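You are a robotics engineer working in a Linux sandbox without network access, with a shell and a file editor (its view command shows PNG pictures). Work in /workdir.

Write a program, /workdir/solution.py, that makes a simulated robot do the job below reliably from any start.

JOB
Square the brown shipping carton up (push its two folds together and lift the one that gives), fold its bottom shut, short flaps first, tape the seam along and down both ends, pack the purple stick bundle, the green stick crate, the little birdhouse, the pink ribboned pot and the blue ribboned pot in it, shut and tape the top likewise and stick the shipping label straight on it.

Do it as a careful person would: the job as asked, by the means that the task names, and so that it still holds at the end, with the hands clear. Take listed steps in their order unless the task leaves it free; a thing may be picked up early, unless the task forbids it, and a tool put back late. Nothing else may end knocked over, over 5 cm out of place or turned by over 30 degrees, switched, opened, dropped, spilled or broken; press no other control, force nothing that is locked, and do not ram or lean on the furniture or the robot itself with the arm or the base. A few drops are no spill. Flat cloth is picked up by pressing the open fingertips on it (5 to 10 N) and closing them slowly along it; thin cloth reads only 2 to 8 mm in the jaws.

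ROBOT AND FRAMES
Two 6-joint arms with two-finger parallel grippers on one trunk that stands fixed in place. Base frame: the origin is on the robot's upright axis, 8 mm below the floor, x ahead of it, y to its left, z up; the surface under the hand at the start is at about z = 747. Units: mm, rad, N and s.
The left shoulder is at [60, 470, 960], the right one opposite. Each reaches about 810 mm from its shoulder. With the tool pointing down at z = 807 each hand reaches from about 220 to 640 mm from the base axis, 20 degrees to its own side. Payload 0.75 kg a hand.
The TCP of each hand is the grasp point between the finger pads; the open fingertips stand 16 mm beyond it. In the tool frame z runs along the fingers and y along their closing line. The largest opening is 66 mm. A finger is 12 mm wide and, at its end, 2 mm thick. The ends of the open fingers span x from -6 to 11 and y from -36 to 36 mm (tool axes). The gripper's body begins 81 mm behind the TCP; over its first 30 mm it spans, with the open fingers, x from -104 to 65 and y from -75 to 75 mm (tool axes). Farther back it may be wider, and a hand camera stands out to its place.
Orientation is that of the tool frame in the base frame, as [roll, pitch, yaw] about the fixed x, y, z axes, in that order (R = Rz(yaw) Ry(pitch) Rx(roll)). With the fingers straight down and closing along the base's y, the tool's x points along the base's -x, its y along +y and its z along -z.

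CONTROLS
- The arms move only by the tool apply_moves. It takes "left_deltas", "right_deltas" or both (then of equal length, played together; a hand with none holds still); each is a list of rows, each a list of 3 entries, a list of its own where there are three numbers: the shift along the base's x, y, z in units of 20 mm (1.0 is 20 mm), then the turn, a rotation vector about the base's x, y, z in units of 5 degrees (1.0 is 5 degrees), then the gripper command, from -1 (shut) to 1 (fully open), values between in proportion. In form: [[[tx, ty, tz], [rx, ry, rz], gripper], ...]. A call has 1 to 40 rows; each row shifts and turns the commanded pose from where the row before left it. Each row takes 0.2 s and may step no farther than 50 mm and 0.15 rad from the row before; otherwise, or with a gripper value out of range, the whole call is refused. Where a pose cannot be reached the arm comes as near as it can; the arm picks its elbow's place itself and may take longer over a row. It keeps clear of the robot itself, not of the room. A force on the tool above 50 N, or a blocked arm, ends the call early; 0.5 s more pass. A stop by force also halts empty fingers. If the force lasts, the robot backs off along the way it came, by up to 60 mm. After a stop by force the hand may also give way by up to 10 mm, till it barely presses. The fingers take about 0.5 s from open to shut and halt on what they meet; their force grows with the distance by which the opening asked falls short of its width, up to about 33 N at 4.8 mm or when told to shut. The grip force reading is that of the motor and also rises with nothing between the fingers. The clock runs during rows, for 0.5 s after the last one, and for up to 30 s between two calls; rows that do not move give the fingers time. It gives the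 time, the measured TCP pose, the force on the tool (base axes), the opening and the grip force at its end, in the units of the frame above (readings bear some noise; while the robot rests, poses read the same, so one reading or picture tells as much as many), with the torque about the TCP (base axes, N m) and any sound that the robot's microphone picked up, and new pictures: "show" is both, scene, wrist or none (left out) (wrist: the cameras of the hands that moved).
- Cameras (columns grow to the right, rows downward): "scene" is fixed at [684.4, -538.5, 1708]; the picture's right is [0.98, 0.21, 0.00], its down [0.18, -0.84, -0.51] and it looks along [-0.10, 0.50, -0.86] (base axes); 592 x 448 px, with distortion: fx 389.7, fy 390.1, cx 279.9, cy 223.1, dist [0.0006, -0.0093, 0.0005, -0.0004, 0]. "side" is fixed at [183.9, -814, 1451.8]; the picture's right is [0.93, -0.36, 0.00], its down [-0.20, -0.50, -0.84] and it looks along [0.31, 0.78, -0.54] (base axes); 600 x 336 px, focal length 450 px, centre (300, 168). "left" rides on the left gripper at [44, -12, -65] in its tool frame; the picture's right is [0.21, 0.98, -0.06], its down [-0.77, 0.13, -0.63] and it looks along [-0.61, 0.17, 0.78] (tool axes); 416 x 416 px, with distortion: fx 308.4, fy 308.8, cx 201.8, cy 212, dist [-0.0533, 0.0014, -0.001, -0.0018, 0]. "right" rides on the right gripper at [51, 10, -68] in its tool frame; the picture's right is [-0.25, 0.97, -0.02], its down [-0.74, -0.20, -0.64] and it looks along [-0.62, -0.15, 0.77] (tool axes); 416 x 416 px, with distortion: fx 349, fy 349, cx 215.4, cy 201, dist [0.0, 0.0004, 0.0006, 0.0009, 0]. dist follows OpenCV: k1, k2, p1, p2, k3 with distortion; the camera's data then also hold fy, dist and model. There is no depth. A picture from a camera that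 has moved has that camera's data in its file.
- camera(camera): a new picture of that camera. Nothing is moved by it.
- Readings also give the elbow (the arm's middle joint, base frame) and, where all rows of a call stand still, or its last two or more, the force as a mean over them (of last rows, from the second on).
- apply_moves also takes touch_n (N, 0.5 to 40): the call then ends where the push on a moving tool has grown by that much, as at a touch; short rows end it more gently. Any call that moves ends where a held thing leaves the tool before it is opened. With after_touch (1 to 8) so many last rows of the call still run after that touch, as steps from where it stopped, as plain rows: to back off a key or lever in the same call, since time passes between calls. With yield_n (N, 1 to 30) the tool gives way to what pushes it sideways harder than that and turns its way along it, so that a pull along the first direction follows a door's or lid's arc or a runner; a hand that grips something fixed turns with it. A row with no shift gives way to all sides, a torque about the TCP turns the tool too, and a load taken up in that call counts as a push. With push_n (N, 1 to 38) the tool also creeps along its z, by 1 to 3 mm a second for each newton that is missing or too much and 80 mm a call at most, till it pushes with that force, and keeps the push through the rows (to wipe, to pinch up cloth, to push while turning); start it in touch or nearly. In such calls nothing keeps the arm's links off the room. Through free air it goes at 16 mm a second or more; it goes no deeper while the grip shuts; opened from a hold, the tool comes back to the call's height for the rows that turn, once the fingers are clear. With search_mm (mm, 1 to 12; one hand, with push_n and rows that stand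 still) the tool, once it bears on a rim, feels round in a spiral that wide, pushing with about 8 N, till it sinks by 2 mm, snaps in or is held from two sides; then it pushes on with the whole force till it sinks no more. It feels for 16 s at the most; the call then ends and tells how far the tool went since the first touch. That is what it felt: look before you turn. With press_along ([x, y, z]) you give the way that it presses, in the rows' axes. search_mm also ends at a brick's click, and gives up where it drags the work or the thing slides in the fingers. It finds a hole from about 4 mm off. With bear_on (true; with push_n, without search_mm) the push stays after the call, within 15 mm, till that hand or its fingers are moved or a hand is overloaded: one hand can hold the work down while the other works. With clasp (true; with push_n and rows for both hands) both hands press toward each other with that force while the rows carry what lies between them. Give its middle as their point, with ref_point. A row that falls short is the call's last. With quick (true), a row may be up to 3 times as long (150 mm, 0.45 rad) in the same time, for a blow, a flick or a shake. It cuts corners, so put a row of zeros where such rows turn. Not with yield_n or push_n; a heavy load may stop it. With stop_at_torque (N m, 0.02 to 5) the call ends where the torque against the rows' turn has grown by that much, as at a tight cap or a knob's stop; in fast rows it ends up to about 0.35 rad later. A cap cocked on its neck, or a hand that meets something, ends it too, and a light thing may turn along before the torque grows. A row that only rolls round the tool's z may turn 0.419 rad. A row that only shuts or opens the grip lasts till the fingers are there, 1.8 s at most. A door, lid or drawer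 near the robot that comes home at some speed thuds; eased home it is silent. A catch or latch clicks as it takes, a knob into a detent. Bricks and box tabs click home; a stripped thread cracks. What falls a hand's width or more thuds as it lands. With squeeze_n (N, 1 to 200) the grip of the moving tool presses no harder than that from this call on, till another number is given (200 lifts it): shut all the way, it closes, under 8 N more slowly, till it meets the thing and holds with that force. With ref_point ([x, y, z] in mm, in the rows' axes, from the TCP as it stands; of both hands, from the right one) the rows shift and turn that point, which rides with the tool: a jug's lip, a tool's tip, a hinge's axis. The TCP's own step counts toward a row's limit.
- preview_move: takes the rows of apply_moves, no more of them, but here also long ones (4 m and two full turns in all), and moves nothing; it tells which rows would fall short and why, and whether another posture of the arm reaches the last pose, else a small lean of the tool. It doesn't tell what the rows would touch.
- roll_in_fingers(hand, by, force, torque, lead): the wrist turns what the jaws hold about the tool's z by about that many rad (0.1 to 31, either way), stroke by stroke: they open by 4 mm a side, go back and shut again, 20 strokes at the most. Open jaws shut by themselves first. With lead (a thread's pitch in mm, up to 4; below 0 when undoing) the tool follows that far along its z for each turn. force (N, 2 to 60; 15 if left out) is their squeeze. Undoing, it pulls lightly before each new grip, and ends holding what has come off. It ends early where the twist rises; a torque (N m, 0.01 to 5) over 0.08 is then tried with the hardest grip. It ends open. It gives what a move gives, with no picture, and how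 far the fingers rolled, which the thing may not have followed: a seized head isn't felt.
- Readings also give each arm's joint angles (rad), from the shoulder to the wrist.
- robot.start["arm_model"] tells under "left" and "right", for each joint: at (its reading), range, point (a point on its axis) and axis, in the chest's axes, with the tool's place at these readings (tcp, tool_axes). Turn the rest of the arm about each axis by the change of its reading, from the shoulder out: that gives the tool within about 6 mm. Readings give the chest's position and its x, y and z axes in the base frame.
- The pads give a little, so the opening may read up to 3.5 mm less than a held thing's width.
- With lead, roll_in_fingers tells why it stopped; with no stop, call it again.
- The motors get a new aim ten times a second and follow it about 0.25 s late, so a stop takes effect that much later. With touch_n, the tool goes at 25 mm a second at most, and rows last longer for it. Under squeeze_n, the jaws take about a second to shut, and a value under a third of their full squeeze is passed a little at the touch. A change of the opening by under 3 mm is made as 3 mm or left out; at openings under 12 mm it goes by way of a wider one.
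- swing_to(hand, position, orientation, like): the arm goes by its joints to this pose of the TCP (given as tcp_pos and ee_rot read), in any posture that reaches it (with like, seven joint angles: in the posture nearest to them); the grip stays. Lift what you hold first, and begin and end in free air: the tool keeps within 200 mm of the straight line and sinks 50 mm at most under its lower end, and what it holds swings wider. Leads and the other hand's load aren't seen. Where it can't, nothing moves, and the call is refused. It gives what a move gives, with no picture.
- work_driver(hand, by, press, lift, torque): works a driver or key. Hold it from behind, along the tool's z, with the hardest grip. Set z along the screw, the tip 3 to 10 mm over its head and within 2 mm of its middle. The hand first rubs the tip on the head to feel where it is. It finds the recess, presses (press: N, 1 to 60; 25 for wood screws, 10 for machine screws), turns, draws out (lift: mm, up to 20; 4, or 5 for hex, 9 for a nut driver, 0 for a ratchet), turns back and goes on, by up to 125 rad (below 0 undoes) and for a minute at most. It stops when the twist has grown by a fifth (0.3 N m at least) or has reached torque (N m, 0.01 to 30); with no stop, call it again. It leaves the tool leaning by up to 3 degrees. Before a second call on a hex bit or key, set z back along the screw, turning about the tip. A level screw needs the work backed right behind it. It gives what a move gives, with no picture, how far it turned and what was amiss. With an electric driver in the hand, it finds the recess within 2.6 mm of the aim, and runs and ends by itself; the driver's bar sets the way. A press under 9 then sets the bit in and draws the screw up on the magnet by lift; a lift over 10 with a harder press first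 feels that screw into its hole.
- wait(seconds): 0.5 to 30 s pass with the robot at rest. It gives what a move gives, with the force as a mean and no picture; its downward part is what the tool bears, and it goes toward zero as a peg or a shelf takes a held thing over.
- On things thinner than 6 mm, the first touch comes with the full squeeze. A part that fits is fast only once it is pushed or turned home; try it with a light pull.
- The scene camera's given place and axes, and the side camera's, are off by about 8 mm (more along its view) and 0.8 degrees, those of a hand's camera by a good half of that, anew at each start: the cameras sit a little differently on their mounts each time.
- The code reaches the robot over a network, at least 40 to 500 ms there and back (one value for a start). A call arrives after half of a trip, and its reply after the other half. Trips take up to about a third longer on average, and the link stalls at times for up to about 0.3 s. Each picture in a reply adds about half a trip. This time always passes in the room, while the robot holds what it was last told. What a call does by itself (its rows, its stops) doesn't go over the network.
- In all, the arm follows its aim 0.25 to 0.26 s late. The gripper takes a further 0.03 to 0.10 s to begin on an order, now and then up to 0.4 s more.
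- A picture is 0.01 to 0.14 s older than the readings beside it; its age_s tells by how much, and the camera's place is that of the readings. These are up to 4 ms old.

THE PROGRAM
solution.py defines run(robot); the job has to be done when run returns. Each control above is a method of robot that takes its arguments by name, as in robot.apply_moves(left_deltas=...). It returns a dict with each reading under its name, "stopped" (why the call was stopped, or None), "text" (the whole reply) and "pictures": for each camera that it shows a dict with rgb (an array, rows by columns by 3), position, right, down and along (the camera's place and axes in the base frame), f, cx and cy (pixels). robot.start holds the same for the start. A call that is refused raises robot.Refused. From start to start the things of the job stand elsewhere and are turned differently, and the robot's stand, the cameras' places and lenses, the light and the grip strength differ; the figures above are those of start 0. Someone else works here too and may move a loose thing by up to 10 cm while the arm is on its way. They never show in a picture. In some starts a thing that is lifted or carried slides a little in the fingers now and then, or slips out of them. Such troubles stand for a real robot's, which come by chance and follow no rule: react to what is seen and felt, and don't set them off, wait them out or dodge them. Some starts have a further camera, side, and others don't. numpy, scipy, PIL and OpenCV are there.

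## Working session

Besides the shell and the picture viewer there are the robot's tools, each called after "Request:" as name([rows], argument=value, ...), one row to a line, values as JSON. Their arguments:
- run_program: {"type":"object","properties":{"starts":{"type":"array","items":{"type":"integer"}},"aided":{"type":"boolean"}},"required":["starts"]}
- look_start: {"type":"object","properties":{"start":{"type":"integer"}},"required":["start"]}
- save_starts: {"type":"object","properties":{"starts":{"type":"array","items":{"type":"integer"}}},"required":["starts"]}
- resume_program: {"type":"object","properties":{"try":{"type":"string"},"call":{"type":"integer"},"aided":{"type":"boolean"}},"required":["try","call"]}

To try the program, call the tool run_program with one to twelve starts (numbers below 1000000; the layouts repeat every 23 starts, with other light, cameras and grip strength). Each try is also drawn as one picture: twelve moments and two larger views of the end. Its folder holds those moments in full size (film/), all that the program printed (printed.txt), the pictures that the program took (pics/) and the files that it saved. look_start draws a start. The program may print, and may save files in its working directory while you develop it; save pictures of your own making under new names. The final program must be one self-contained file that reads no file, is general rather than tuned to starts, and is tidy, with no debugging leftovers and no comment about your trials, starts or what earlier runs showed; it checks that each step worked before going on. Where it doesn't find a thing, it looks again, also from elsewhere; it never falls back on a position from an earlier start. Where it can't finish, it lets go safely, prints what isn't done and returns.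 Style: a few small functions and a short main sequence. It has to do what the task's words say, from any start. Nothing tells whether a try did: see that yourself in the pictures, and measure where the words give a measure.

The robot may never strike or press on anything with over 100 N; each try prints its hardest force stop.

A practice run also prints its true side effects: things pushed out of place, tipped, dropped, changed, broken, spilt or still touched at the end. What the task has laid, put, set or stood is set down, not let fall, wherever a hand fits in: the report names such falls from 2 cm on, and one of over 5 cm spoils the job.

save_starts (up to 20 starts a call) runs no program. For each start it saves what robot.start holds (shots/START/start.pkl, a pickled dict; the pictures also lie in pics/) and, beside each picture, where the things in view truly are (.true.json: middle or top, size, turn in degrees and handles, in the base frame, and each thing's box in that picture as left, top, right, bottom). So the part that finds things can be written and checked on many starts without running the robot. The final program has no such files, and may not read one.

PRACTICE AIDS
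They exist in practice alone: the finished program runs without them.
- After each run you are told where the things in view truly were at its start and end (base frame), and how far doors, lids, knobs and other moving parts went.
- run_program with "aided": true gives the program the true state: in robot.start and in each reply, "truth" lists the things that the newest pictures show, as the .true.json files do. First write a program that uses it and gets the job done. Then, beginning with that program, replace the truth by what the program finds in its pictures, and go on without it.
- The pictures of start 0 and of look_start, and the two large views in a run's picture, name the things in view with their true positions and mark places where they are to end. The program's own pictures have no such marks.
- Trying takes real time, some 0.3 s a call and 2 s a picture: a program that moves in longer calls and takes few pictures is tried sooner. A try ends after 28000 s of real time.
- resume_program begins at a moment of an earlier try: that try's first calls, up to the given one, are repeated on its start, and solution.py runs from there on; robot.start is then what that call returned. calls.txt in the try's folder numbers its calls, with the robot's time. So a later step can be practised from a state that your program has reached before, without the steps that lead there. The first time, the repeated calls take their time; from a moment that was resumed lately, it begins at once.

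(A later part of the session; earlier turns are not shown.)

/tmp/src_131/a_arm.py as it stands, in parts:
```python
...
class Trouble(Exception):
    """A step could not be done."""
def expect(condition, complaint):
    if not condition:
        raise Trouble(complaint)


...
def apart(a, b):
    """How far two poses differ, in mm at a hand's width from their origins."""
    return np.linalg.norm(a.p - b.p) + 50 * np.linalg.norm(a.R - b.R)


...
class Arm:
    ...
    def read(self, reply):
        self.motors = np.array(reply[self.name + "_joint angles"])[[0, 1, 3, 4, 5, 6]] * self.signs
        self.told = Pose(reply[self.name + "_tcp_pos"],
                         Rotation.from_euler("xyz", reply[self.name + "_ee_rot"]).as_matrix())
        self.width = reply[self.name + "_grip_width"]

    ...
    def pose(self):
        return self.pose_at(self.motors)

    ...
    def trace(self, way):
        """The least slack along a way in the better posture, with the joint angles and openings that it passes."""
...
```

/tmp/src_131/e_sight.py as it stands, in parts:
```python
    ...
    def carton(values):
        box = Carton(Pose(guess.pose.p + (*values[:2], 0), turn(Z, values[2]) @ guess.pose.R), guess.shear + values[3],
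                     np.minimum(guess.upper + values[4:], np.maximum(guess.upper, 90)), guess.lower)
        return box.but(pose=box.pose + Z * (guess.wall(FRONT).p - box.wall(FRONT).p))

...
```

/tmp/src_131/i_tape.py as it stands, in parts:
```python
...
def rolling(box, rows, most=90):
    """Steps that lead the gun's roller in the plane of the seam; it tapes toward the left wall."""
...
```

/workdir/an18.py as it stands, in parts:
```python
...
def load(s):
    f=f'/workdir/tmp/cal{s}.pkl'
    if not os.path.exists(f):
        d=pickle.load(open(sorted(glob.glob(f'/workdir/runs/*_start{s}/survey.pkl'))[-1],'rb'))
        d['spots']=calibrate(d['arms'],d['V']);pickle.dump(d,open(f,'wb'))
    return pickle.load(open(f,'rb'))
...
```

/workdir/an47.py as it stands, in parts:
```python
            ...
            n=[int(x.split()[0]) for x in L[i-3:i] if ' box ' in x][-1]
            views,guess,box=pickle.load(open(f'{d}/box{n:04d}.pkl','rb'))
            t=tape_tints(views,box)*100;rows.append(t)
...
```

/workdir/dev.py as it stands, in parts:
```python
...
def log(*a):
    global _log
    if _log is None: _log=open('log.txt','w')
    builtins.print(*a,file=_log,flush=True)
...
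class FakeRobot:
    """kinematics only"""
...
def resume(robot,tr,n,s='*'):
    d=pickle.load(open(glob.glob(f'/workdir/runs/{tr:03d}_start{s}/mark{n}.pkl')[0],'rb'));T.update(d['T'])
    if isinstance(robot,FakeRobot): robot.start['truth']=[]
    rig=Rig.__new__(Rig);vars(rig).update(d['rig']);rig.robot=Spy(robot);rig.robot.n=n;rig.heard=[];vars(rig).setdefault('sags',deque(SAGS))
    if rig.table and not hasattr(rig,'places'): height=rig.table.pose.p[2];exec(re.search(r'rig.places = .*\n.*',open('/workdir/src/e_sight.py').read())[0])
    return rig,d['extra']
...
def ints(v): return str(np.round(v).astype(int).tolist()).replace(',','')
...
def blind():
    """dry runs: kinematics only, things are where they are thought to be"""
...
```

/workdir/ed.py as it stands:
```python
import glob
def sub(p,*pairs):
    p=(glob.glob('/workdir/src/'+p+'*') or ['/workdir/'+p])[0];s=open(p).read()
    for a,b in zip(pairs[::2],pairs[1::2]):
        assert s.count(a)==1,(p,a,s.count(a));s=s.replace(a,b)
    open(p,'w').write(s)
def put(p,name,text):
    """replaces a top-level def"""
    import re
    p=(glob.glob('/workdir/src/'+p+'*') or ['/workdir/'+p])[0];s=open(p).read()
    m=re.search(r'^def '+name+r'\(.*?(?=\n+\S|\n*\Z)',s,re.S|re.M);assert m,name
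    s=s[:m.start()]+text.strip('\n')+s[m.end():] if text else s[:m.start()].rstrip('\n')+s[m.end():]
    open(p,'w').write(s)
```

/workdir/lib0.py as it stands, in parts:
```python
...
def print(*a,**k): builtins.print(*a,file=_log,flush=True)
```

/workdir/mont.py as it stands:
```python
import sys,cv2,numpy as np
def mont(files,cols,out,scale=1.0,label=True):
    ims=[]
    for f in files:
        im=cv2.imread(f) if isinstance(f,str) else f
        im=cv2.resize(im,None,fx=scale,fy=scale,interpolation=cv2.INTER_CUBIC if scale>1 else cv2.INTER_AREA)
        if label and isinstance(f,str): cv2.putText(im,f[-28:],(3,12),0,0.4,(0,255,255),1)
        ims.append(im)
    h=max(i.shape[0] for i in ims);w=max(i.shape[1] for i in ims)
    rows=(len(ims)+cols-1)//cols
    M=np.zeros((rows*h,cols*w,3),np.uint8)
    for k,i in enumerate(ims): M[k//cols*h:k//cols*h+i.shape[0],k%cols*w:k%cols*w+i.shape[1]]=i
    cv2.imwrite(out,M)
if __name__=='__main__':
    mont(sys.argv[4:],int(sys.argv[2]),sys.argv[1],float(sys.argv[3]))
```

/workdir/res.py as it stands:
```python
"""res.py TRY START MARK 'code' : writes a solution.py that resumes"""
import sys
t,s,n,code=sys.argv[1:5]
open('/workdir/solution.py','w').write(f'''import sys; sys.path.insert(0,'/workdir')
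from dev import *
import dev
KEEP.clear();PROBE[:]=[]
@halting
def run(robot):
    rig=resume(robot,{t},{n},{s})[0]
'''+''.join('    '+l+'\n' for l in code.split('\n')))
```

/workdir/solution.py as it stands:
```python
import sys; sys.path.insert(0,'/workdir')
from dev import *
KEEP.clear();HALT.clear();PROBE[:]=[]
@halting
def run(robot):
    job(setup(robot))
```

```bash
cd /workdir && for s in 72 112; do echo "-- $s"; grep -vE 'heard|true |roller|lag|gun True|short|reach' runs/131_start$s/log.txt | awk '/TROUBLE/&&!f{f=1;for(i=4;i>0;i--)print b[(NR-i)%5]} {b[NR%5]=$0} f' | cut -c1-170 | grep -vE 'mark.*trouble|near' | (if [ $s = 72 ]; then sed -n '1,16p;/5 turning/,$p' | head -36; else head -30; fi); done; echo -- 78; sed -n '/mark.* 6 pack/,/1228 grip/p' runs/131_start78/log.txt | grep -vE 'heard|lag|short|reach' | cut -c1-150
```

```text
-- 72
195 saw little birdhouse [638 4 752] -76 0.00 err [-4 3]
199 saw+ little birdhouse [641 4 752] -77 0.89 err [-1 3]
199 saw green stick crate [324 312 752] 41 0.00 err [2 1]
202 saw+ green stick crate [324 312 752] 40 0.94 err [2 1]
TROUBLE the left arm has no room for its work ['make_room99', '<genexpr>99', 'put_aside76', 'pick_up104', 'approach40', 'plan102', 'choose125']
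flat to [430 100 752] 0
stuck ['little birdhouse']
stuck ['little birdhouse']
stuck ['little birdhouse']
stuck ['little birdhouse']
stuck ['little birdhouse']
stuck ['little birdhouse']
stuck ['little birdhouse']
stuck ['little birdhouse']
stuck ['little birdhouse']
== mark 209 1 making room 111s clock 465
== mark 506 5 turning it over 154s clock 1116
535 box [371 -50 804] moved [-1 1] -1 shear 0 [-1 -38 0 -38] 0.97 4
566 box [370 -50 804] moved [-1 0] -1 shear 0 [-42 -37 -42 -38] 0.98 4
570 saw+ purple stick bundle [468 309 752] 9 0.88 err [0 1]
573 saw+ green stick crate [324 312 752] 39 0.93 err [2 1]
580 saw+ little birdhouse [642 3 752] -76 0.89 err [0 2]
585 saw+ pink ribboned pot [581 410 752] 0 0.97 err [2 1]
589 saw+ blue ribboned pot [620 172 752] 0 0.97 err [2 2]
TROUBLE the goods find no room in the carton ['pack92', 'stowage63']
615 box [371 -49 804] moved [1 0] 0 shear 0 [-42 -37 -42 -38] 0.97 4
618 saw+ purple stick bundle [469 309 752] 9 0.88 err [1 1]
623 saw+ green stick crate [324 312 752] 40 0.94 err [2 1]
628 saw+ little birdhouse [642 3 752] -77 0.89 err [0 2]
633 saw+ pink ribboned pot [581 410 752] 0 0.98 err [2 1]
637 saw+ blue ribboned pot [620 173 752] 0 0.97 err [2 3]
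TROUBLE the goods find no room in the carton ['pack92', 'stowage63']
660 box [370 -50 804] moved [-1 0] 0 shear 0 [-42 -37 -42 -38] 0.98 4
666 saw+ purple stick bundle [469 309 752] 9 0.88 err [1 1]
670 saw+ green stick crate [323 312 752] 40 0.94 err [1 1]
673 saw+ little birdhouse [642 3 752] -76 0.89 err [0 2]
-- 112
   pinch 2.3 2.3
851 box [408 -84 799] moved [30 -36] 0 shear 0 [-9 55 -10 95] 0.96 2
!! STOP call 856 stopped in row 20 (left hand): the force on the tool passed its limit at 50 N (the readings are from after the
TROUBLE stopped in row 20 (left hand): the force on the tool passed its limit at 50 N (the readings are from after the stop); the commanded pose is now the measured one [
886 box [409 -87 799] moved [2 -3] -0 shear 0 [-9 56 -10 93] 0.94 4
TROUBLE the left arm has no room for its work ['seal10', 'fold_shut125', 'tuck_in112', 'approach_flaps88', 'choose125']
912 box [409 -87 799] moved [0 0] 0 shear 0 [-9 58 -10 93] 0.94 4
TROUBLE the left arm has no room for its work ['seal10', 'fold_shut125', 'tuck_in112', 'approach_flaps88', 'choose125']
940 box [410 -88 799] moved [1 -1] 0 shear 0 [-9 6 -10 93] 0.97 4
TROUBLE the right arm has no room for its work ['seal10', 'fold_shut125', 'tuck_in112', 'approach_flaps88', 'choose125']
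HALT Trouble('the right arm has no room for its work') [16, 6, 121, 58, 10, 125, 112, 88, 125]
-- 78
== mark 998 6 packing it 626s clock 1925
   unsettled 1004 left [-2 0 -5] [1 1 2 -5 -3] [-1 -2 0 -1 5] [-1 -2 0 1 -6] [-1 5 0 -3 3]
1008 near 0.94
1034 box [369 -40 791] moved [-3 -4] -0 shear 0 [-12 -37 -6 -39] 0.98 4
     true bbf=90 lbf=90 fbf=90 rbf=90 lsr=7 btf=-4 ltf=-37 ftf=-11 rtf=-39 bw=90 walls off [2 3 -1] [3 5 -1] [1 5 -1] [0 3 -1]
1044 near 0.92
   pinch 2.9 2.9
1058 box [382 -51 791] moved [4 -3] 1 shear 0 [-11 55 -6 95] 0.97 2
     true bbf=90 lbf=90 fbf=90 rbf=90 lsr=7 btf=-5 ltf=50 ftf=-11 rtf=91 bw=90 walls off [3 4 -1] [3 5 -1] [2 4 -1]
!! STOP call 1066 stopped in row 21 (left hand): the held thing left the tool; the commanded pose is now the measured one
!! STOP call 1080 stopped in row 2 (left hand): the held thing left the tool; the commanded pose is now the measured one
1102 box [391 -58 791] moved [10 -7] 7 shear 0 [90 90 90 90] 0.99 2
     true bbf=90 lbf=90 fbf=90 rbf=90 lsr=7 btf=90 ltf=90 ftf=90 rtf=90 bw=90 walls off [1 1 -1] [1 2 -1] [0 3 -1]
1108 saw tape gun [463 -442 767] -18 0.90 err [-1 3]
1113 grip tape gun right 22.0
      gun True centre [0 -1 2] dip -1 swing 0
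   roller [-2 -125 1]
   roller [-10 -73 10]
   roller [-7 14 17]
   roller [-4 153 9]
   roller [-6 121 -44]
      gun True centre [12 -5 6] dip -1 swing -9
back [0 0] 0
1169 saw tape gun [472 -445 767] -17 0.89 err [-1 3]
1186 box [394 -59 791] moved [2 0] 0 shear 0 [90 90 90 90] 0.99 4
     true bbf=90 lbf=90 fbf=90 rbf=90 lsr=7 btf=90 ltf=90 ftf=90 rtf=90 bw=90 walls off [2 1 -1] [2 3 -1] [0 2 -1] [0 2 -1]
tints [18 20 0 16 16 15 0]
TROUBLE the tape does not cover the seam and both ends ['seal11', 'tape_seam107', 'expect_tape53', 'expect23']
== mark 1187 trouble
   unsettled 1202 left [0 -1 -3] [-1 5 -6 -1 1] [0 2 -3 1 -3] [1 -1 1 -3 1] [-1 2 2 0 -3]
1215 box [394 -58 791] moved [0 0] -0 shear 0 [90 90 90 90] 0.99 4
     true bbf=90 lbf=90 fbf=90 rbf=90 lsr=7 btf=90 ltf=90 ftf=90 rtf=90 bw=90 walls off [2 2 -1] [2 3 -1] [0 3 -1] [0 2 -1]
1223 saw tape gun [472 -445 767] -17 0.88 err [-1 3]
1228 grip tape gun right 22.0
```

```bash
cd /workdir && cat src/h_fold.py
```

```text
# ---------------------------------------------------------------- folding the flaps

SLANTS, SPREAD = (0, 15, -15, 30, -30), -38


def on_flap(box, side, roll, angle, opening, lean=0, force=0, slant=0, along=0, reach=66):
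    """A step with the outer fingertip on a flap; the hand leans outward, and is slanted along the hinge."""
    flap = box.flap(side, angle)
    R = box.wall(side).R @ turn(Y, lean) @ turn(X, -slant) @ axes(-Z, y=X * roll)
    finger = pad(roll, max(opening, CARD)) + X * roll * np.clip(slant / 6, -6, 6)
    return Step(placed(finger, flap((CARD / 2, along, reach)), R), opening, -flap.R[:, 0] * force)


def shifted(step, shift, opening=None):
    return Step(step.to + shift, step.grip if opening is None else opening)


def astride(box, side, step, opening):
    """The steps that set open jaws over a flap's edge and bring it to a step made for an upright flap."""
    away = box.flap(side, box.upper[side])(Z * 80) - box.flap(side, 0)(Z * 80)
    return [shifted(step, shift, opening) for shift in (away + Z * 45, away * (1, 1, 1.6), away * (0.5, 0.5, 1.3), 0)]


def spreading(box, side, slant, roll):
    """The way of a hand that bends a flap outward from within."""
    def push(angle, force):
        flap = box.flap(side, angle)
        R = box.wall(side).R @ turn(X, -slant) @ axes(-Z, y=X * roll)
        return Step(placed(pad(roll, CARD), flap((-CARD / 2, 0, 66)), R), 0, flap.R[:, 0] * force)

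    first, last = push(box.upper[side] + 16, 0), push(-25, 0)
    return [[shifted(first, Z * 60), first, push(0, 1), push(-20, 2), push(-40, 3), push(-60, 3), push(-80, 4)],
            [push(-55, 1), last, shifted(last, Z * 70)]]


def gathering(box, side, slant, roll):
    """The way of a hand that stands a spread flap up again, leaning out just enough for its neighbours."""
    upright = on_flap(box, side, roll, 0, 0, slant=slant)
    return [[astride(box, side, upright, 45), on_flap(box, side, roll, 8, 45, 0, 3, slant)],
            [shifted(upright, 0, 45), shifted(upright, Z * 50, 45)]]


def tucking(found, box, side, slant, roll):
    """The way of a hand that pinches a short flap, squares the tube at its place, folds the flap in and leaves."""
    rows = [(0, 0, 0, 0), (15, 0, 0, 0), (17, 30, 0, 2), (28, 34, 3, 3), (45, 34, 10, 4), (65, 26, 20, 5),
            (85, 16, 27, 5), (103, 16, 25, 6), (95, 16, 25, 5), (70, 16, 20, 0)]
    *tuck, ease = [on_flap(box, side, roll, *row, np.interp(row[0], (25, 85), (slant, 0))) for row in rows]
    return [[astride(found, side, on_flap(found, side, roll, 0, 0, slant=slant), 45), SHUTTING], tuck,
            [ease, shifted(on_flap(box, side, roll, 50, 16, 20, 0, slant), Z * 62)]]


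def closing_back(box, slant):
    """The way of a hand that holds the left flap down with one finger while its jaws bend the back flap over it,
    and then shuts that flap until its open jaws stand across the seam, a fingertip on each long flap."""
    def fork(angle, opening, reach, force=0):
        grip = placed(TIP, vec(0, 86, reach), turn(X, -slant) @ axes(-Z, y=X))
        return Step(box.flap(BACK, angle) @ grip, opening, -Z * force)

    def push(angle, reach, lean=0, force=0, opening=OPEN):
        return on_flap(box, BACK, 1, angle, opening, lean, force, GRIPPING_SLANT if angle == 90 else slant, 62, reach)

    shut = [push(8, 62), [push(angle, 66 - angle / 8, 6, 3 + angle / 12) for angle in (25, 45, 60, 75, 88)], push(90, 54, 0, 24)]
    if is_tucked(box):
        return [shifted(shut[0], Z * 50), shut]
    return [[fork(0, 56, 108), fork(0, 56, 50), fork(0, 56, 5, 5), fork(0, 14, 5, 5),
             fork(22, 11, 6, 5), fork(38, 11, 14, 5), fork(54, 6, 15, 5)],
            [push(15, 12, -20, 0, 20), push(5, 14), shut]]


def is_tucked(box):
    """Tells whether the short flaps lie under a long one that has been shut and has sprung back."""
    return min(*box.upper[[LEFT, RIGHT]], box.upper[[BACK, FRONT]].max()) > 35


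def closing_front(box, roll):
    """The way of a hand that pushes the front flap shut, opposite the other hand, bears on it and leaves."""
    def push(angle, force):
        return on_flap(box, FRONT, roll, angle, 0, 35, force, 25, -22, 62)

    shut = [push(angle, np.interp(angle, (-5, 15, 90), (0, 4.5, 10))) for angle in np.linspace(box.upper[FRONT] - 17, 90, 8)]
    return [[shifted(shut[0], box.pose.R @ (-25, 0, 50)), *shut, push(90, 18)], [push(90, 0), shifted(push(90, 0), Z * 80)]]


def approach_flaps(rig, sides, make, slants=SLANTS):
    """Brings each hand to the start of a way for its flap; returns the legs of both ways in pairs."""
    ways = {arm: rig.choose(arm, (make(side, *style) for style in product(slants, ROLLS)), ("carton", "other arm"))
            for arm, side in zip(rig.arms, sides)}
    reach_carton(rig, ways)
    return zip(*ways.values())


def bend_flaps(rig, sides, make, slants, angle):
    """Works two opposite flaps, after which they should rest at about this angle."""
    box = rig.carton
    rig.bound_for = box.but(upper=np.where(np.isin(range(4), sides), angle, box.upper))
    for leg in approach_flaps(rig, sides, partial(make, box), slants):
        rig.both(leg, speed=70)
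    park(rig, *rig.arms)
    see_carton(rig, rig.bound_for, rig.arms)


def tuck_in(rig):
    """Folds the short flaps in with the carton at its place; returns the way by which the right hand can leave its flap."""
    if rig.carton.upper[[BACK, FRONT]].max() > 8:
        bend_flaps(rig, (BACK, FRONT), spreading, (38, 45), SPREAD)
    if rig.carton.upper[[BACK, FRONT]].min() < -22:
        bend_flaps(rig, (BACK, FRONT), gathering, (35, 45), -10)
    box = rig.carton.but(pose=place_for(rig, rig.carton), shear=0)
    rig.bound_for = box.but(upper=(47, 55, 47, 55))
    pinch, tuck, (leave_left, leave_right) = approach_flaps(rig, (LEFT, RIGHT), partial(tucking, rig.carton, box))
    rig.both(pinch, speed=60);log('   pinch',rig.left.width,rig.right.width)
    expect(min(arm.width for arm in rig.arms) > 1, "the fingers missed a short flap")
    rig.both(tuck, speed=60);probe(rig,'tucked')
    rig.go(rig.left, leave_left)
    see_carton(rig, box.but(upper=box.upper * (1, 0, 1, 0) + (0, 55, 0, 95)), [rig.left], (0, 1, 1, 1, 0))
    expect(rig.carton.upper[LEFT] > 25, "the short flaps are not folded in")
    return leave_right


def fold_shut(rig):
    """Folds the upper flaps shut, the short ones first; the left hand stays on the seam."""
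    left, right = rig.arms
    leave_flap = () if is_tucked(rig.carton) else tuck_in(rig)
    box = rig.carton
    fork, shut_back = back = rig.choose(left, (closing_back(box, slant) for slant in (58, 64, 52, 68, 48)), ("carton", "other arm"), 22)
    rig.travel({left: back})
    rig.go(left, fork, speed=60);probe(rig,'fork')
    rig.go(right, leave_flap)
    shut_front, leave = front = rig.choose(right, (closing_front(box, roll) for roll in ROLLS), ("carton",))
    rig.travel({right: front})
    braced(rig, right, shut_front, speed=60);probe(rig,'front')
    expect(apart(right.pose, right.goal) < 25, "the front flap jams")
    braced(rig, left, shut_back, speed=60)
    rig.go(right, leave);probe(rig,'shut')
    see_shut(rig, [right])


def see_shut(rig, arms):
    views = see_carton(rig, rig.carton.but(upper=SHUT), arms, (0, 1, 0, 1, 0))
    expect(rig.carton.upper.min() > 75, "the long flaps are not shut")
    return views
```

```bash
cd /workdir && sed -n '/1113 grip/,/1169 saw/p' runs/131_start78/log.txt | cut -c1-170 | head -24; sed -n '/mark.* 6 pack/,/STOP call 856/p' runs/131_start112/log.txt | cut -c1-170; head -3 runs/131_start78/calls.txt | cut -c1-300; ls runs/131_start112 | tr '\n' ' ' | cut -c1-1500 | grep -oE 'box08[0-9]+.jpg' | tr '\n' ' '
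```

```text
1113 grip tape gun right 22.0
      gun True centre [0 -1 2] dip -1 swing 0
  ~ 1125 heard: rip
  ~ 1126 heard: rip
   roller [-2 -125 1]
  ~ 1130 heard: rip
   roller [-10 -73 10]
  ~ 1132 heard: rip
   roller [-7 14 17]
  ~ 1139 heard: rip, rip
  ~ 1141 heard: snap
   roller [-4 153 9]
  ~ 1144 heard: rip
  ~ 1145 heard: rip, snap, rip
   roller [-6 121 -44]
  ~ 1148 heard: snap
      gun True centre [12 -5 6] dip -1 swing -9
back [0 0] 0
1169 saw tape gun [472 -445 767] -17 0.89 err [-1 3]
== mark 800 6 packing it 650s clock 1943
807 near 0.90
829 box [371 -38 799] moved [1 1] -0 shear 0 [-8 -36 -11 -42] 0.97 4
     true bbf=90 lbf=90 fbf=90 rbf=90 lsr=7 btf=-9 ltf=-38 ftf=-8 rtf=-41 bw=90 walls off [0 1 -1] [1 2 -1] [1 2 -1] [1 2 -1]
   unsettled 835 right [2 -1 5] [0 2 -2 -3 1] [-1 1 2 -3 0] [-1 2 1 2 3] [-1 -5 0 -3 -3]
839 near 0.98
   pinch 2.3 2.3
851 box [408 -84 799] moved [30 -36] 0 shear 0 [-9 55 -10 95] 0.96 2
     true bbf=90 lbf=90 fbf=90 rbf=90 lsr=7 btf=-9 ltf=5 ftf=-8 rtf=77 bw=90 walls off [2 -1 -1] [2 -1 -1] [2 -2 -1] [40 -42 -1]
!! STOP call 856 stopped in row 20 (left hand): the force on the tool passed its limit at 50 N (the readings are from after the
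1 4.8 s apply_moves
2 5.7 s swing_to
3 10.8 s apply_moves
box0800.jpg box0807.jpg box0829.jpg box0839.jpg box0851.jpg box0886.jpg 
```

```bash
cd /workdir && python3 mont.py tmp/m.png 1 0.8 runs/131_start112/box0800.jpg runs/131_start112/box0886.jpg; python3 mont.py tmp/m2.png 2 0.8 runs/131_start112/box0839.jpg runs/131_start112/box0851.jpg; grep -E 'stowage|stowed' runs/131_start112/log.txt; sed -n '1127,1133p' runs/131_start78/calls.txt; grep -E '== mark' runs/131_start78/log.txt | tail -8
```

```text
stowage 7.0 l-15[-24 0 -135]0.21 l-30[24 -36 -45]0.10 l15[12 84 -90]0.22 l30[-24 -72 60]0.12 l-15[-48 48 180]0.29
   stowed True [-3 0 13] tilt 0
   stowed True [-3 1 16] tilt 4
   stowed True [-2 0 32] tilt 0
   stowed True [-3 3 31] tilt 0
   stowed True [-1 2 31] tilt 0
1127 2187.2 s apply_moves
1128 2188.9 s apply_moves
1129 2190.3 s apply_moves
1130 2191.4 s apply_moves
1131 2196.3 s apply_moves
1132 2199.0 s apply_moves
1133 2201.7 s apply_moves
== mark 998 6 packing it 626s clock 1925
== mark 1187 trouble
== mark 1303 trouble
== mark 1387 trouble
== mark 1451 trouble
== mark 1563 7 shutting and taping its top 1588s clock 3128
== mark 1651 8 sticking the label on 185s clock 3316
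== mark 1653 9 putting the gun back 2s clock 3321
```

View /workdir/tmp/m.png

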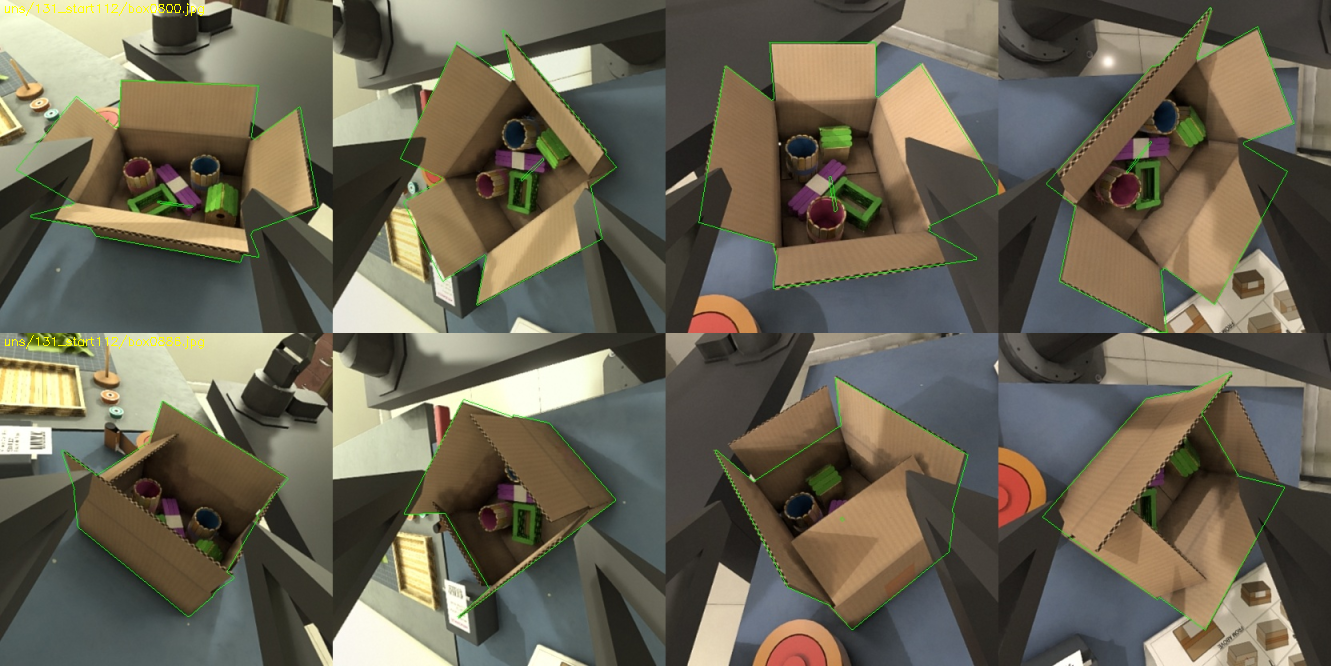

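View /workdir/tmp/m2.png

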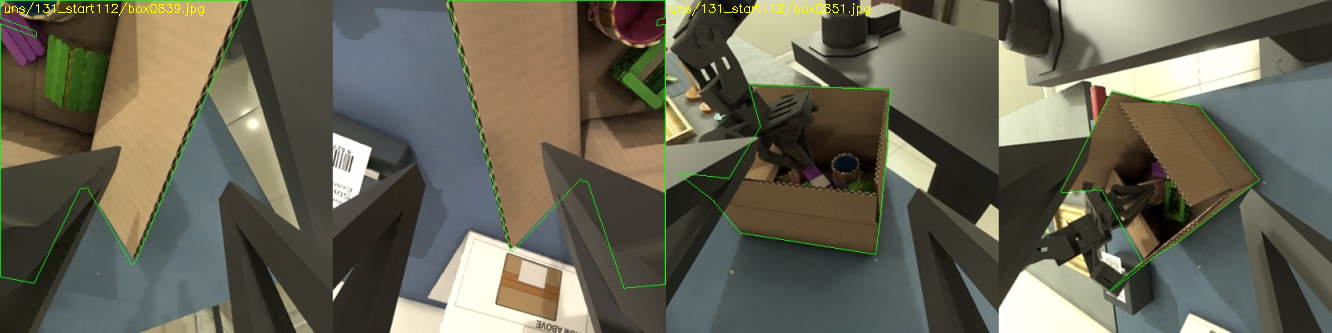

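```bash
cd /workdir && python3 - <<'E'
import glob,re,numpy as np
R=[]
for f in sorted(glob.glob('runs/1[0-3]*/log.txt')):
    L=[l for l in open(f).read().split('\n')]
    for i,l in enumerate(L):
        if l.startswith('   pinch'):
            for j in range(i+1,min(i+8,len(L))):
                m=re.search(r'box \[\d+ \S+ (\d+)\] moved \[(\S+) (\S+)\].* \[\S+ (\S+) \S+ 95\] (\S+)',L[j])
                if m:
                    top=int(m[1])<840;t=re.search('l%sf=(\S+)'%'bt'[top],L[j+1]);u=re.search('r%sf=(\S+)'%'bt'[top],L[j+1])
                    a=np.radians(44 if top else 33);d=-int(m[2])*np.sin(a)+int(m[3])*np.cos(a)
                    R.append((round(d),f[5:-8],'bt'[top],m[4],t and t[1],u and u[1],m[5],[x[:40] for x in L[i+1:j] if 'STOP' in x]));break
R.sort(key=lambda r:r[0]);print(len(R))
for r in R[:12]+R[-4:]: print(*r)
for k in 'bt': print(k,np.percentile([r[0] for r in R if r[2]==k],[5,25,50,75,95]),np.percentile([int(r[4]) for r in R if r[2]==k and r[4]],[0,5,25,50,95]),np.percentile([int(r[3]) for r in R if r[2]==k],[0,5,25,50,95]))
E
```

```text
89
-47 131_start112 t 55 5 77 0.96 []
-18 106_start48 t 48 48 6 0.92 []
-18 106_start48 t 48 48 6 0.92 []
-10 131_start70 t 55 52 96 0.96 []
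-9 121_start70 t 55 52 95 0.95 []
-7 106_start47 t 55 50 97 0.95 []
-7 108_start52 b 55 51 99 0.97 []
-7 115_start64 t 56 51 96 0.97 []
-7 115_start67 t 54 50 95 0.96 []
-6 106_start46 t 55 51 95 0.96 []
-6 106_start47 b 55 51 99 0.96 []
-6 106_start52 b 58 50 97 0.97 []
1 115_start62 t 56 50 92 0.97 []
1 121_start77 t 55 49 95 0.97 []
1 131_start67 b 55 51 94 0.97 []
2 106_start49 b 55 50 99 0.97 []
b [-6. -4. -2. -1.  0.] [42.   49.35 50.   50.   52.  ] [54. 55. 55. 55. 57.]
t [-18.  -6.  -3.  -2.   1.] [ 5. 47. 49. 50. 51.] [48. 54. 55. 55. 56.]<stdin>:10: SyntaxWarning: invalid escape sequence '\S'
<stdin>:10: SyntaxWarning: invalid escape sequence '\S'
```

```bash
cd /workdir && python3 res.py 131 112 800 "bend_flaps(rig, (BACK, FRONT), gathering, (35, 45), -10)
box = rig.carton.but(pose=place_for(rig, rig.carton), shear=0)
pinch, tuck, (leave_left, leave_right) = approach_flaps(rig, (LEFT, RIGHT), partial(tucking, rig.carton, box));mark(rig,'before')
rig.both(pinch, speed=60);PROBE[:]=['scene'];log([ints(box.pose.R.T@a.pose.R*10) for a in rig.arms]);probe(rig)
for a,b in zip(*tuck): rig.both([a,b],speed=60);probe(rig)"
```

```text
(no output)
```

Request:
resume_program(try="131_start112", call=800, aided=true)

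```text
start 112: the program ran to its end; ended at 2072 s after 61 calls; force stops 0; side effects: pc carton left top is still touched; pc carton right top is still touched; picture: runs/132_start112/film.png
truly, at the start (base frame, mm): brown shipping carton middle [458.0, 158.0, 749.0], turned -87.0 degrees; purple stick bundle middle [251.0, 405.0, 759.0], turned -99.0 degrees; brown shipping carton inside top [413.0, 156.0, 836.0], turned -87.0 degrees; green stick crate middle [340.0, 338.0, 763.0], turned -150.0 degrees; little birdhouse middle [537.0, 339.0, 778.0], turned 109.0 degrees; pink ribboned pot middle [451.0, 423.0, 778.0], turned -64.0 degrees; blue ribboned pot middle [614.0, 267.0, 778.0], turned 35.0 degrees; shipping label middle [663.0, -253.0, 823.0], turned -84.0 degrees; brown shipping carton back bottom flap middle [373.0, -17.0, 759.0], turned to 0.0 degrees (shut 90.0, open 0.0); brown shipping carton front bottom flap middle [364.0, 153.0, 749.0], turned to 0.0 degrees (shut 90.0, open 0.0); brown shipping carton back wall middle [467.0, -12.0, 759.0], turned to 178.0 degrees (shut 90.0, open 0.0); brown shipping carton left bottom flap middle [366.0, 188.0, 756.0], turned to 0.0 degrees (shut 90.0, open 0.0); brown shipping carton left wall middle [456.0, 193.0, 756.0], turned to 2.0 degrees (shut 90.0, open 0.0); brown shipping carton back top flap middle [560.0, -7.0, 759.0], turned to 0.0 degrees (shut 90.0, open 0.0); red tape gun middle [426.0, -252.0, 776.0], turned 37.0 degrees; brown shipping carton front top flap middle [551.0, 163.0, 749.0], turned to 0.0 degrees (shut 90.0, open 0.0)
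truly, at the end (base frame, mm): brown shipping carton middle [449.0, 3.0, 800.0], turned -46.0 degrees; purple stick bundle middle [367.0, -72.0, 766.0], turned 89.0 degrees; brown shipping carton inside top [387.0, -57.0, 755.0], turned -46.0 degrees; green stick crate middle [424.0, -62.0, 770.0], turned 178.0 degrees; little birdhouse middle [335.0, 13.0, 786.0], turned 134.0 degrees; pink ribboned pot middle [416.0, -122.0, 785.0], turned 35.0 degrees; blue ribboned pot middle [318.0, -53.0, 785.0], turned -99.0 degrees; shipping label middle [663.0, -253.0, 823.0], turned -84.0 degrees; brown shipping carton left top flap middle [332.0, 0.0, 840.0], turned to 98.4 degrees (shut 90.0, open 0.0); brown shipping carton right top flap middle [441.0, -115.0, 842.0], turned to 96.5 degrees (shut 90.0, open 0.0); brown shipping carton left wall middle [303.0, 30.0, 800.0], turned to 89.6 degrees (shut 90.0, open 0.0); brown shipping carton right wall middle [471.0, -146.0, 800.0], turned to 89.6 degrees (shut 90.0, open 0.0); brown shipping carton left bottom flap middle [333.0, -1.0, 753.0], turned to 89.7 degrees (shut 90.0, open 0.0); brown shipping carton back top flap middle [320.0, -123.0, 893.0], turned to -8.9 degrees (shut 90.0, open 0.0); brown shipping carton front top flap middle [454.0, 7.0, 893.0], turned to -9.0 degrees (shut 90.0, open 0.0); brown shipping carton right bottom flap middle [441.0, -115.0, 753.0], turned to 89.7 degrees (shut 90.0, open 0.0)
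truly, parts that move: brown shipping carton back bottom flap turns from 90 (shut) to 0 (open) degrees: 0 at the start, -4.3 to 90.3 on the way, 90 at the end; brown shipping carton front bottom flap turns from 90 (shut) to 0 (open) degrees: 0 at the start, 0 to 90.3 on the way, 90 at the end; brown shipping carton back wall turns from 90 (shut) to 0 (open) degrees: 178 at the start, 90.1 to 178 on the way, 90.4 at the end; brown shipping carton left bottom flap turns from 90 (shut) to 0 (open) degrees: 0 at the start, 0 to 96.7 on the way, 89.7 at the end; brown shipping carton left wall turns from 90 (shut) to 0 (open) degrees: 2 at the start, 2 to 89.9 on the way, 89.6 at the end; brown shipping carton back top flap turns from 90 (shut) to 0 (open) degrees: 0 at the start, -83.8 to 7.7 on the way, -8.9 at the end; brown shipping carton front top flap turns from 90 (shut) to 0 (open) degrees: 0 at the start, -83.2 to 8.4 on the way, -9 at the end; brown shipping carton left top flap turns from 90 (shut) to 0 (open) degrees: 0 at the start, -76.7 to 107.9 on the way, 98.4 at the end
```

```bash
cd /workdir && sed -E 's/.bf=[0-9?]+ //g; s/lsr=\S+//' runs/132_start112/log.txt | paste - - | cut -c1-220; ls runs/132_start112/pics/*scene.png | tail -11 | xargs -n1 basename | tr '\n' ' '
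```

```text
807 near 0.90	   unsettled 827 right [-1 -1 5] [1 -3 -3 2 1] [2 1 -1 -2 -1] [0 0 1 2 6] [-1 -4 -3 1 3]
833 box [370 -38 799] moved [1 1] -0 shear 0 [-9 -36 -10 -42] 0.97 4	     true  btf=-9 ltf=-38 ftf=-8 rtf=-41 bw=90 walls off [1 2 -1] [0 2 -1] [0 1 -1] [1 3 -1]
841 near 0.98	== mark 841 before
['[[-10 0 0] [0 10 0] [0 0 -10]]', '[[-10 0 0] [0 10 0] [0 0 -10]]']	## 843  [434, 20, 800] -47.0 90   btf=-9 ftf=-8 ltf=-0 rtf=0 bw=90? lw=90 rw=90
      err [ 2. -0.  1.] [ 2. -0.  5.] [2.3, 2.3]	## 845  [441, 12, 800] -46.0 90   btf=-9 ftf=-8 ltf=0 rtf=-0 bw=90? lw=90 rw=90
      err [1. 1. 1.] [ 0. -0.  5.] [2.3, 2.3]	## 847  [442, 10, 800] -46.0 90   btf=-9 ftf=-8 ltf=8 rtf=6 bw=90? lw=90 rw=90
      err [-2.  2.  2.] [10. -9.  6.] [3.5, 2.7]	## 849  [451, 1, 800] -46.0 90   btf=-9 ftf=-8 ltf=5 rtf=28 bw=90 lw=90 rw=90
      err [ 3. -1.  0.] [-1.  1.  3.] [30.4, 30.4]	## 851  [451, 1, 800] -46.0 90   btf=-9 ftf=-8 ltf=17 rtf=39 bw=90 lw=90 rw=90
      err [ 4. -1.  1.] [-1.  2.  3.] [33.9, 34.7]	## 853  [451, 1, 800] -46.0 90   btf=-9 ftf=-8 ltf=34 rtf=52 bw=90 lw=90 rw=90
      err [ 3.  1. -1.] [-0.  1.  2.] [33.9, 34.3]	## 855  [451, 1, 800] -46.0 90   btf=-9 ftf=-8 ltf=53 rtf=71 bw=90 lw=90 rw=90
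      err [3. 0. 6.] [-1.  2. -0.] [26.9, 25.7]	## 857  [449, 3, 800] -46.0 90   btf=-9 ftf=-8 ltf=72 rtf=89 bw=90 lw=90 rw=90
      err [ 3. -1. 11.] [-2.  1. -3.] [16.0, 15.2]	## 859  [449, 3, 800] -46.0 90   btf=-9 ftf=-9 ltf=108 rtf=100 bw=90? lw=90 rw=90
      err [ 2.  0. -1.] [ 3. -1.  3.] [16.0, 15.2]	## 861  [449, 3, 800] -46.0 90   btf=-9 ftf=-9 ltf=98 rtf=96 bw=90? lw=90 rw=90
      err [ 1.  1. -2.] [-0. -2. -3.] [16.0, 15.6]	
906_scene.png 908_scene.png 910_scene.png 912_scene.png 914_scene.png 916_scene.png 918_scene.png 920_scene.png 922_scene.png 924_scene.png 
```

```bash
cd /workdir && python3 - <<'E'
from ed import *
sub('h_','''[(0, 0, 0, 0), (15, 0, 0, 0), (17, 30, 0, 2), (28, 34, 3, 3), (45, 34, 10, 4), (65, 26, 20, 5),
            (85,''','''[(0, 0, 0, 0), (12, 0, 0, 0), *[(13, 12, 0, 0)] * 5, (18, 30, 0, 2), (28, 34, 3, 3), (45, 34, 10, 4),
            (65, 26, 20, 5), (85,''',
'''    expect(rig.carton.upper[LEFT] > 25, "the short flaps are not folded in")
''','''    if rig.carton.upper[LEFT] < 25 or apart(rig.carton.pose, box.pose) > 32:
        rig.carton = rig.carton.but(upper=np.minimum(rig.carton.upper, 20))
        raise Trouble("the short flaps are not folded in")
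''')
E
cat > an48.py <<'E'
from dev import *
import dev,re
blind();dev.log=lambda *a:None
for s,m,n in ((78,998,1102),(78,1451,1451),(104,0,0),(70,0,0),(74,0,0)):
    d=f'runs/131_start{s}'
    if not m:
        L=open(d+'/log.txt').read();m=int(re.search(r'mark (\d+) 6',L)[1]);n=int(re.search(r'(\d+) box .*90 90 90 90',L[L.index(f'mark {m}'):])[1])
    rig=resume(FakeRobot(1),131,m,s)[0];arm=rig.right
    b=pickle.load(open(f'{d}/box{n:04d}.pkl','rb'))[2] if n!=m else rig.carton
    way=rolling(b,UP_FIRST_END+ONTO_LID+TO_MIDDLE+TO_LAST_END);l,rows=arm.trace(way);q=rows[0][0];print(s,ints(b.pose.p),round(b.pose.yaw),'%.2f'%l,np.degrees(arm.offsets),end=': ')
    for st in way:
        q=arm.leg((q,0,Z*0),st,10)[-1][0];print(ints(np.degrees(q[3:])),end='')
    print()
E
python3 an48.py
```

```text
78 [391 -58 791] 52 0.29 [-0.1  0.2 -0.  -0.7  2.4 -1.3]: [-58 -59 83][-52 -64 73][-49 -65 70][-47 -65 68][-49 -62 72][-49 -61 71][-49 -58 67][-45 -57 62][-44 -58 59][-20 -50 16][-5 -49 5][20 -49 -27][42 -55 -67][47 -57 -78][51 -59 -87]
78 [384 -56 791] 51 0.29 [-0.1  0.2 -0.  -0.7  2.4 -1.3]: [-56 -60 80][-50 -65 71][-47 -65 68][-45 -65 66][-47 -62 70][-47 -61 69][-47 -58 65][-43 -57 60][-42 -58 57][-17 -49 14][-1 -49 2][24 -49 -30][45 -56 -69][49 -58 -79][53 -60 -89]
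104 [382 -52 790] 45 0.29 [-0.5 -0.1 -0.   1.7 -0.8  1. ]: [-49 -56 70][-44 -63 61][-40 -63 58][-38 -64 57][-40 -60 60][-40 -58 59][-40 -54 55][-35 -53 50][-33 -54 47][-5 -46 1][12 -46 -10][34 -48 -41][52 -54 -79][55 -56 -90][59 -57 -99]
70 [396 -56 802] 51 0.29 [-1.6 -0.2  0.5  3.7  1.2 -3.3]: [-63 -57 86][-57 -61 77][-53 -62 73][-51 -62 71][-53 -59 75][-54 -58 75][-54 -55 71][-50 -54 66][-49 -54 62][-25 -46 19][-9 -45 7][16 -45 -26][39 -52 -66][43 -54 -77][47 -56 -86]
74 [389 -48 785] 49 0.29 [-0.1 -0.   0.3 -1.6  3.4 -0.4]: [-52 -60 77][-46 -65 68][-43 -66 65][-41 -66 63][-43 -63 67][-43 -61 66][-43 -58 62][-39 -57 57][-37 -58 53][-12 -50 9][4 -50 -1][27 -51 -33][48 -57 -71][52 -58 -82][55 -60 -92]
```

```bash
cd /workdir && python3 res.py 131 78 1187 "tape_watch();dev.MOST[0]=0
let_go(rig,rig.arms);step_aside(rig)
dev.step_aside=lambda rig:expect(0,'enough')
run_tape(rig)"
```

```text
(no output)
```

Request:
resume_program(try="131_start78", call=1187, aided=true)

```text
start 78: the program ran to its end; ended at 2431 s after 56 calls; force stops 0; side effects: pc carton front top is still touched; pc gun is still touched; picture: runs/133_start78/film.png
truly, at the start (base frame, mm): brown shipping carton middle [428.0, -75.0, 740.0], turned -80.0 degrees; purple stick bundle middle [654.0, -129.0, 750.0], turned 3.0 degrees; brown shipping carton inside top [384.0, -83.0, 827.0], turned -80.0 degrees; green stick crate middle [449.0, 122.0, 754.0], turned -139.0 degrees; little birdhouse middle [482.0, 278.0, 769.0], turned -1.0 degrees; pink ribboned pot middle [349.0, 119.0, 769.0], turned 18.0 degrees; blue ribboned pot middle [621.0, 177.0, 769.0], turned -132.0 degrees; shipping label middle [717.0, -431.0, 814.0], turned -98.0 degrees;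 orange satin reel middle [502.0, -736.0, 746.0], turned -87.0 degrees; teal satin reel middle [516.0, -656.0, 746.0], turned -127.0 degrees; ribbon post middle [503.0, -842.0, 792.0], turned -87.0 degrees; brown shipping carton left bottom flap middle [334.0, -57.0, 747.0], turned to 0.0 degrees (shut 90.0, open 0.0); brown shipping carton left wall middle [422.0, -41.0, 747.0], turned to 2.0 degrees (shut 90.0, open 0.0); brown shipping carton front bottom flap middle [336.0, -92.0, 740.0], turned to 0.0 degrees (shut 90.0, open 0.0); brown shipping carton left top flap middle [511.0, -25.0, 747.0], turned to 0.0 degrees (shut 90.0, open 0.0); red tape gun middle [467.0, -438.0, 767.0], turned -18.0 degrees
truly, at the end (base frame, mm): brown shipping carton middle [452.0, 12.0, 791.0], turned -38.0 degrees; purple stick bundle middle [456.0, -73.0, 757.0], turned -8.0 degrees; brown shipping carton inside top [399.0, -56.0, 746.0], turned -38.0 degrees; green stick crate middle [362.0, -12.0, 761.0], turned 113.0 degrees; little birdhouse middle [436.0, -137.0, 777.0], turned -83.0 degrees; pink ribboned pot middle [423.0, -9.0, 772.0], turned 142.0 degrees; blue ribboned pot middle [365.0, -85.0, 772.0], turned 153.0 degrees; shipping label middle [717.0, -431.0, 814.0], turned -98.0 degrees; brown shipping carton front top flap middle [426.0, -22.0, 841.0], turned to 90.3 degrees (shut 90.0, open 0.0); red tape gun middle [421.0, -81.0, 995.0], turned 163.0 degrees; brown shipping carton left top flap middle [337.0, -8.0, 838.0], turned to 90.0 degrees (shut 90.0, open 0.0); brown shipping carton back top flap middle [373.0, -91.0, 841.0], turned to 90.1 degrees (shut 90.0, open 0.0); brown shipping carton left wall middle [303.0, 18.0, 791.0], turned to 89.7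 degrees (shut 90.0, open 0.0); brown shipping carton front bottom flap middle [426.0, -22.0, 740.0], turned to 90.0 degrees (shut 90.0, open 0.0); brown shipping carton left bottom flap middle [337.0, -8.0, 744.0], turned to 89.7 degrees (shut 90.0, open 0.0); brown shipping carton right top flap middle [461.0, -105.0, 838.0], turned to 90.0 degrees (shut 90.0, open 0.0)
truly, parts that move: brown shipping carton left bottom flap turns from 90 (shut) to 0 (open) degrees: 0 at the start, -0.9 to 95.9 on the way, 89.7 at the end; brown shipping carton left wall turns from 90 (shut) to 0 (open) degrees: 2 at the start, 2 to 90.4 on the way, 89.7 at the end; brown shipping carton front bottom flap turns from 90 (shut) to 0 (open) degrees: 0 at the start, 0 to 90.3 on the way, 90 at the end; brown shipping carton left top flap turns from 90 (shut) to 0 (open) degrees: 0 at the start, -77.2 to 95.3 on the way, 90 at the end; brown shipping carton back bottom flap turns from 90 (shut) to 0 (open) degrees: 0 at the start, -3.2 to 90.3 on the way, 90 at the end; brown shipping carton back wall turns from 90 (shut) to 0 (open) degrees: 178 at the start, 89.6 to 178 on the way, 90.3 at the end; brown shipping carton front top flap turns from 90 (shut) to 0 (open) degrees: 0 at the start, -81.7 to 90.3 on the way, 90.3 at the end; light switch rocker turns from -7 (shut) to 7 (open) degrees: 7 at the start, 7 to 7 on the way, 7 at the end
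```

```bash
cd /workdir && grep -E ' w [0-9]|heard|tints|STOP|~' runs/133_start78/log.txt | sed -E 's/ +~ [0-9]+ heard://; s/ +w [0-9]+ roller//' | cut -c1-170; python3 mont.py tmp/m.png 3 0.9 $(ls -v runs/133_start78/pics/*scene.png | tail -3)
```

```text
 [-4 -185 29] gun [0 -1 1] dip -0 sw 0 box [84 0 1] -38.0 90 True left [66 47 16] F [1 5 22] [2 -2 -1] ff [0 0 -20] [0 0 0]
 [-4 -173 -37] gun [-1 0 2] dip -0 sw 0 box [84 0 1] -38.0 90 True left [66 47 16] F [0 6 22] [1 -2 2] ff [0 0 -20] [0 0 0]
 [-7 -149 -38] gun [0 -2 1] dip -1 sw 0 box [83 1 1] -38.0 90 True left [66 47 16] F [1 5 23] [12 -11 -14] ff [0 0 -20] [0 0 0]
 rip
 [-5 -127 -36] gun [-2 1 2] dip 0 sw 6 box [83 1 1] -38.0 90 True left [66 47 16] F [0 19 23] [11 -16 -14] ff [0 -8 -20] [0 8 0]
 rip
 [-3 -125 -1] gun [-2 2 2] dip -0 sw 7 box [84 0 1] -38.0 90 True left [66 47 16] F [0 27 22] [10 -14 -14] ff [0 -8 -20] [0 8 2]
 [-3 -125 12] gun [-1 2 2] dip -0 sw 6 box [84 0 1] -38.0 90 True left [66 47 16] F [2 12 23] [10 -12 -13] ff [0 -4 -20] [0 4 2]
 [-4 -134 27] gun [-1 3 2] dip -0 sw 7 box [84 0 1] -38.0 90 True left [66 47 16] F [0 1 22] [12 -11 -12] ff [0 0 -20] [0 0 2]
 [-2 -110 26] gun [-1 3 2] dip -0 sw 7 box [84 0 1] -38.0 90 True left [66 47 17] F [1 21 22] [11 -10 -12] ff [0 -1 -20] [0 1 1]
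 rip
 [-2 -122 15] gun [-1 0 2] dip -0 sw 2 box [84 0 1] -38.0 90 True left [66 47 16] F [1 20 22] [8 -11 5] ff [0 -1 -20] [0 1 -6]
 rip, rip, rip
 [-7 -45 13] gun [0 0 3] dip -0 sw 0 box [83 1 1] -38.0 90 True left [66 47 16] F [1 -3 23] [10 -5 -3] ff [0 -2 -20] [0 2 -7]
 rip, rip
 [-8 21 12] gun [-2 1 3] dip -1 sw 0 box [83 1 1] -38.0 90 True left [66 47 16] F [1 -3 24] [11 -4 -3] ff [0 -2 -20] [0 2 -7]
```

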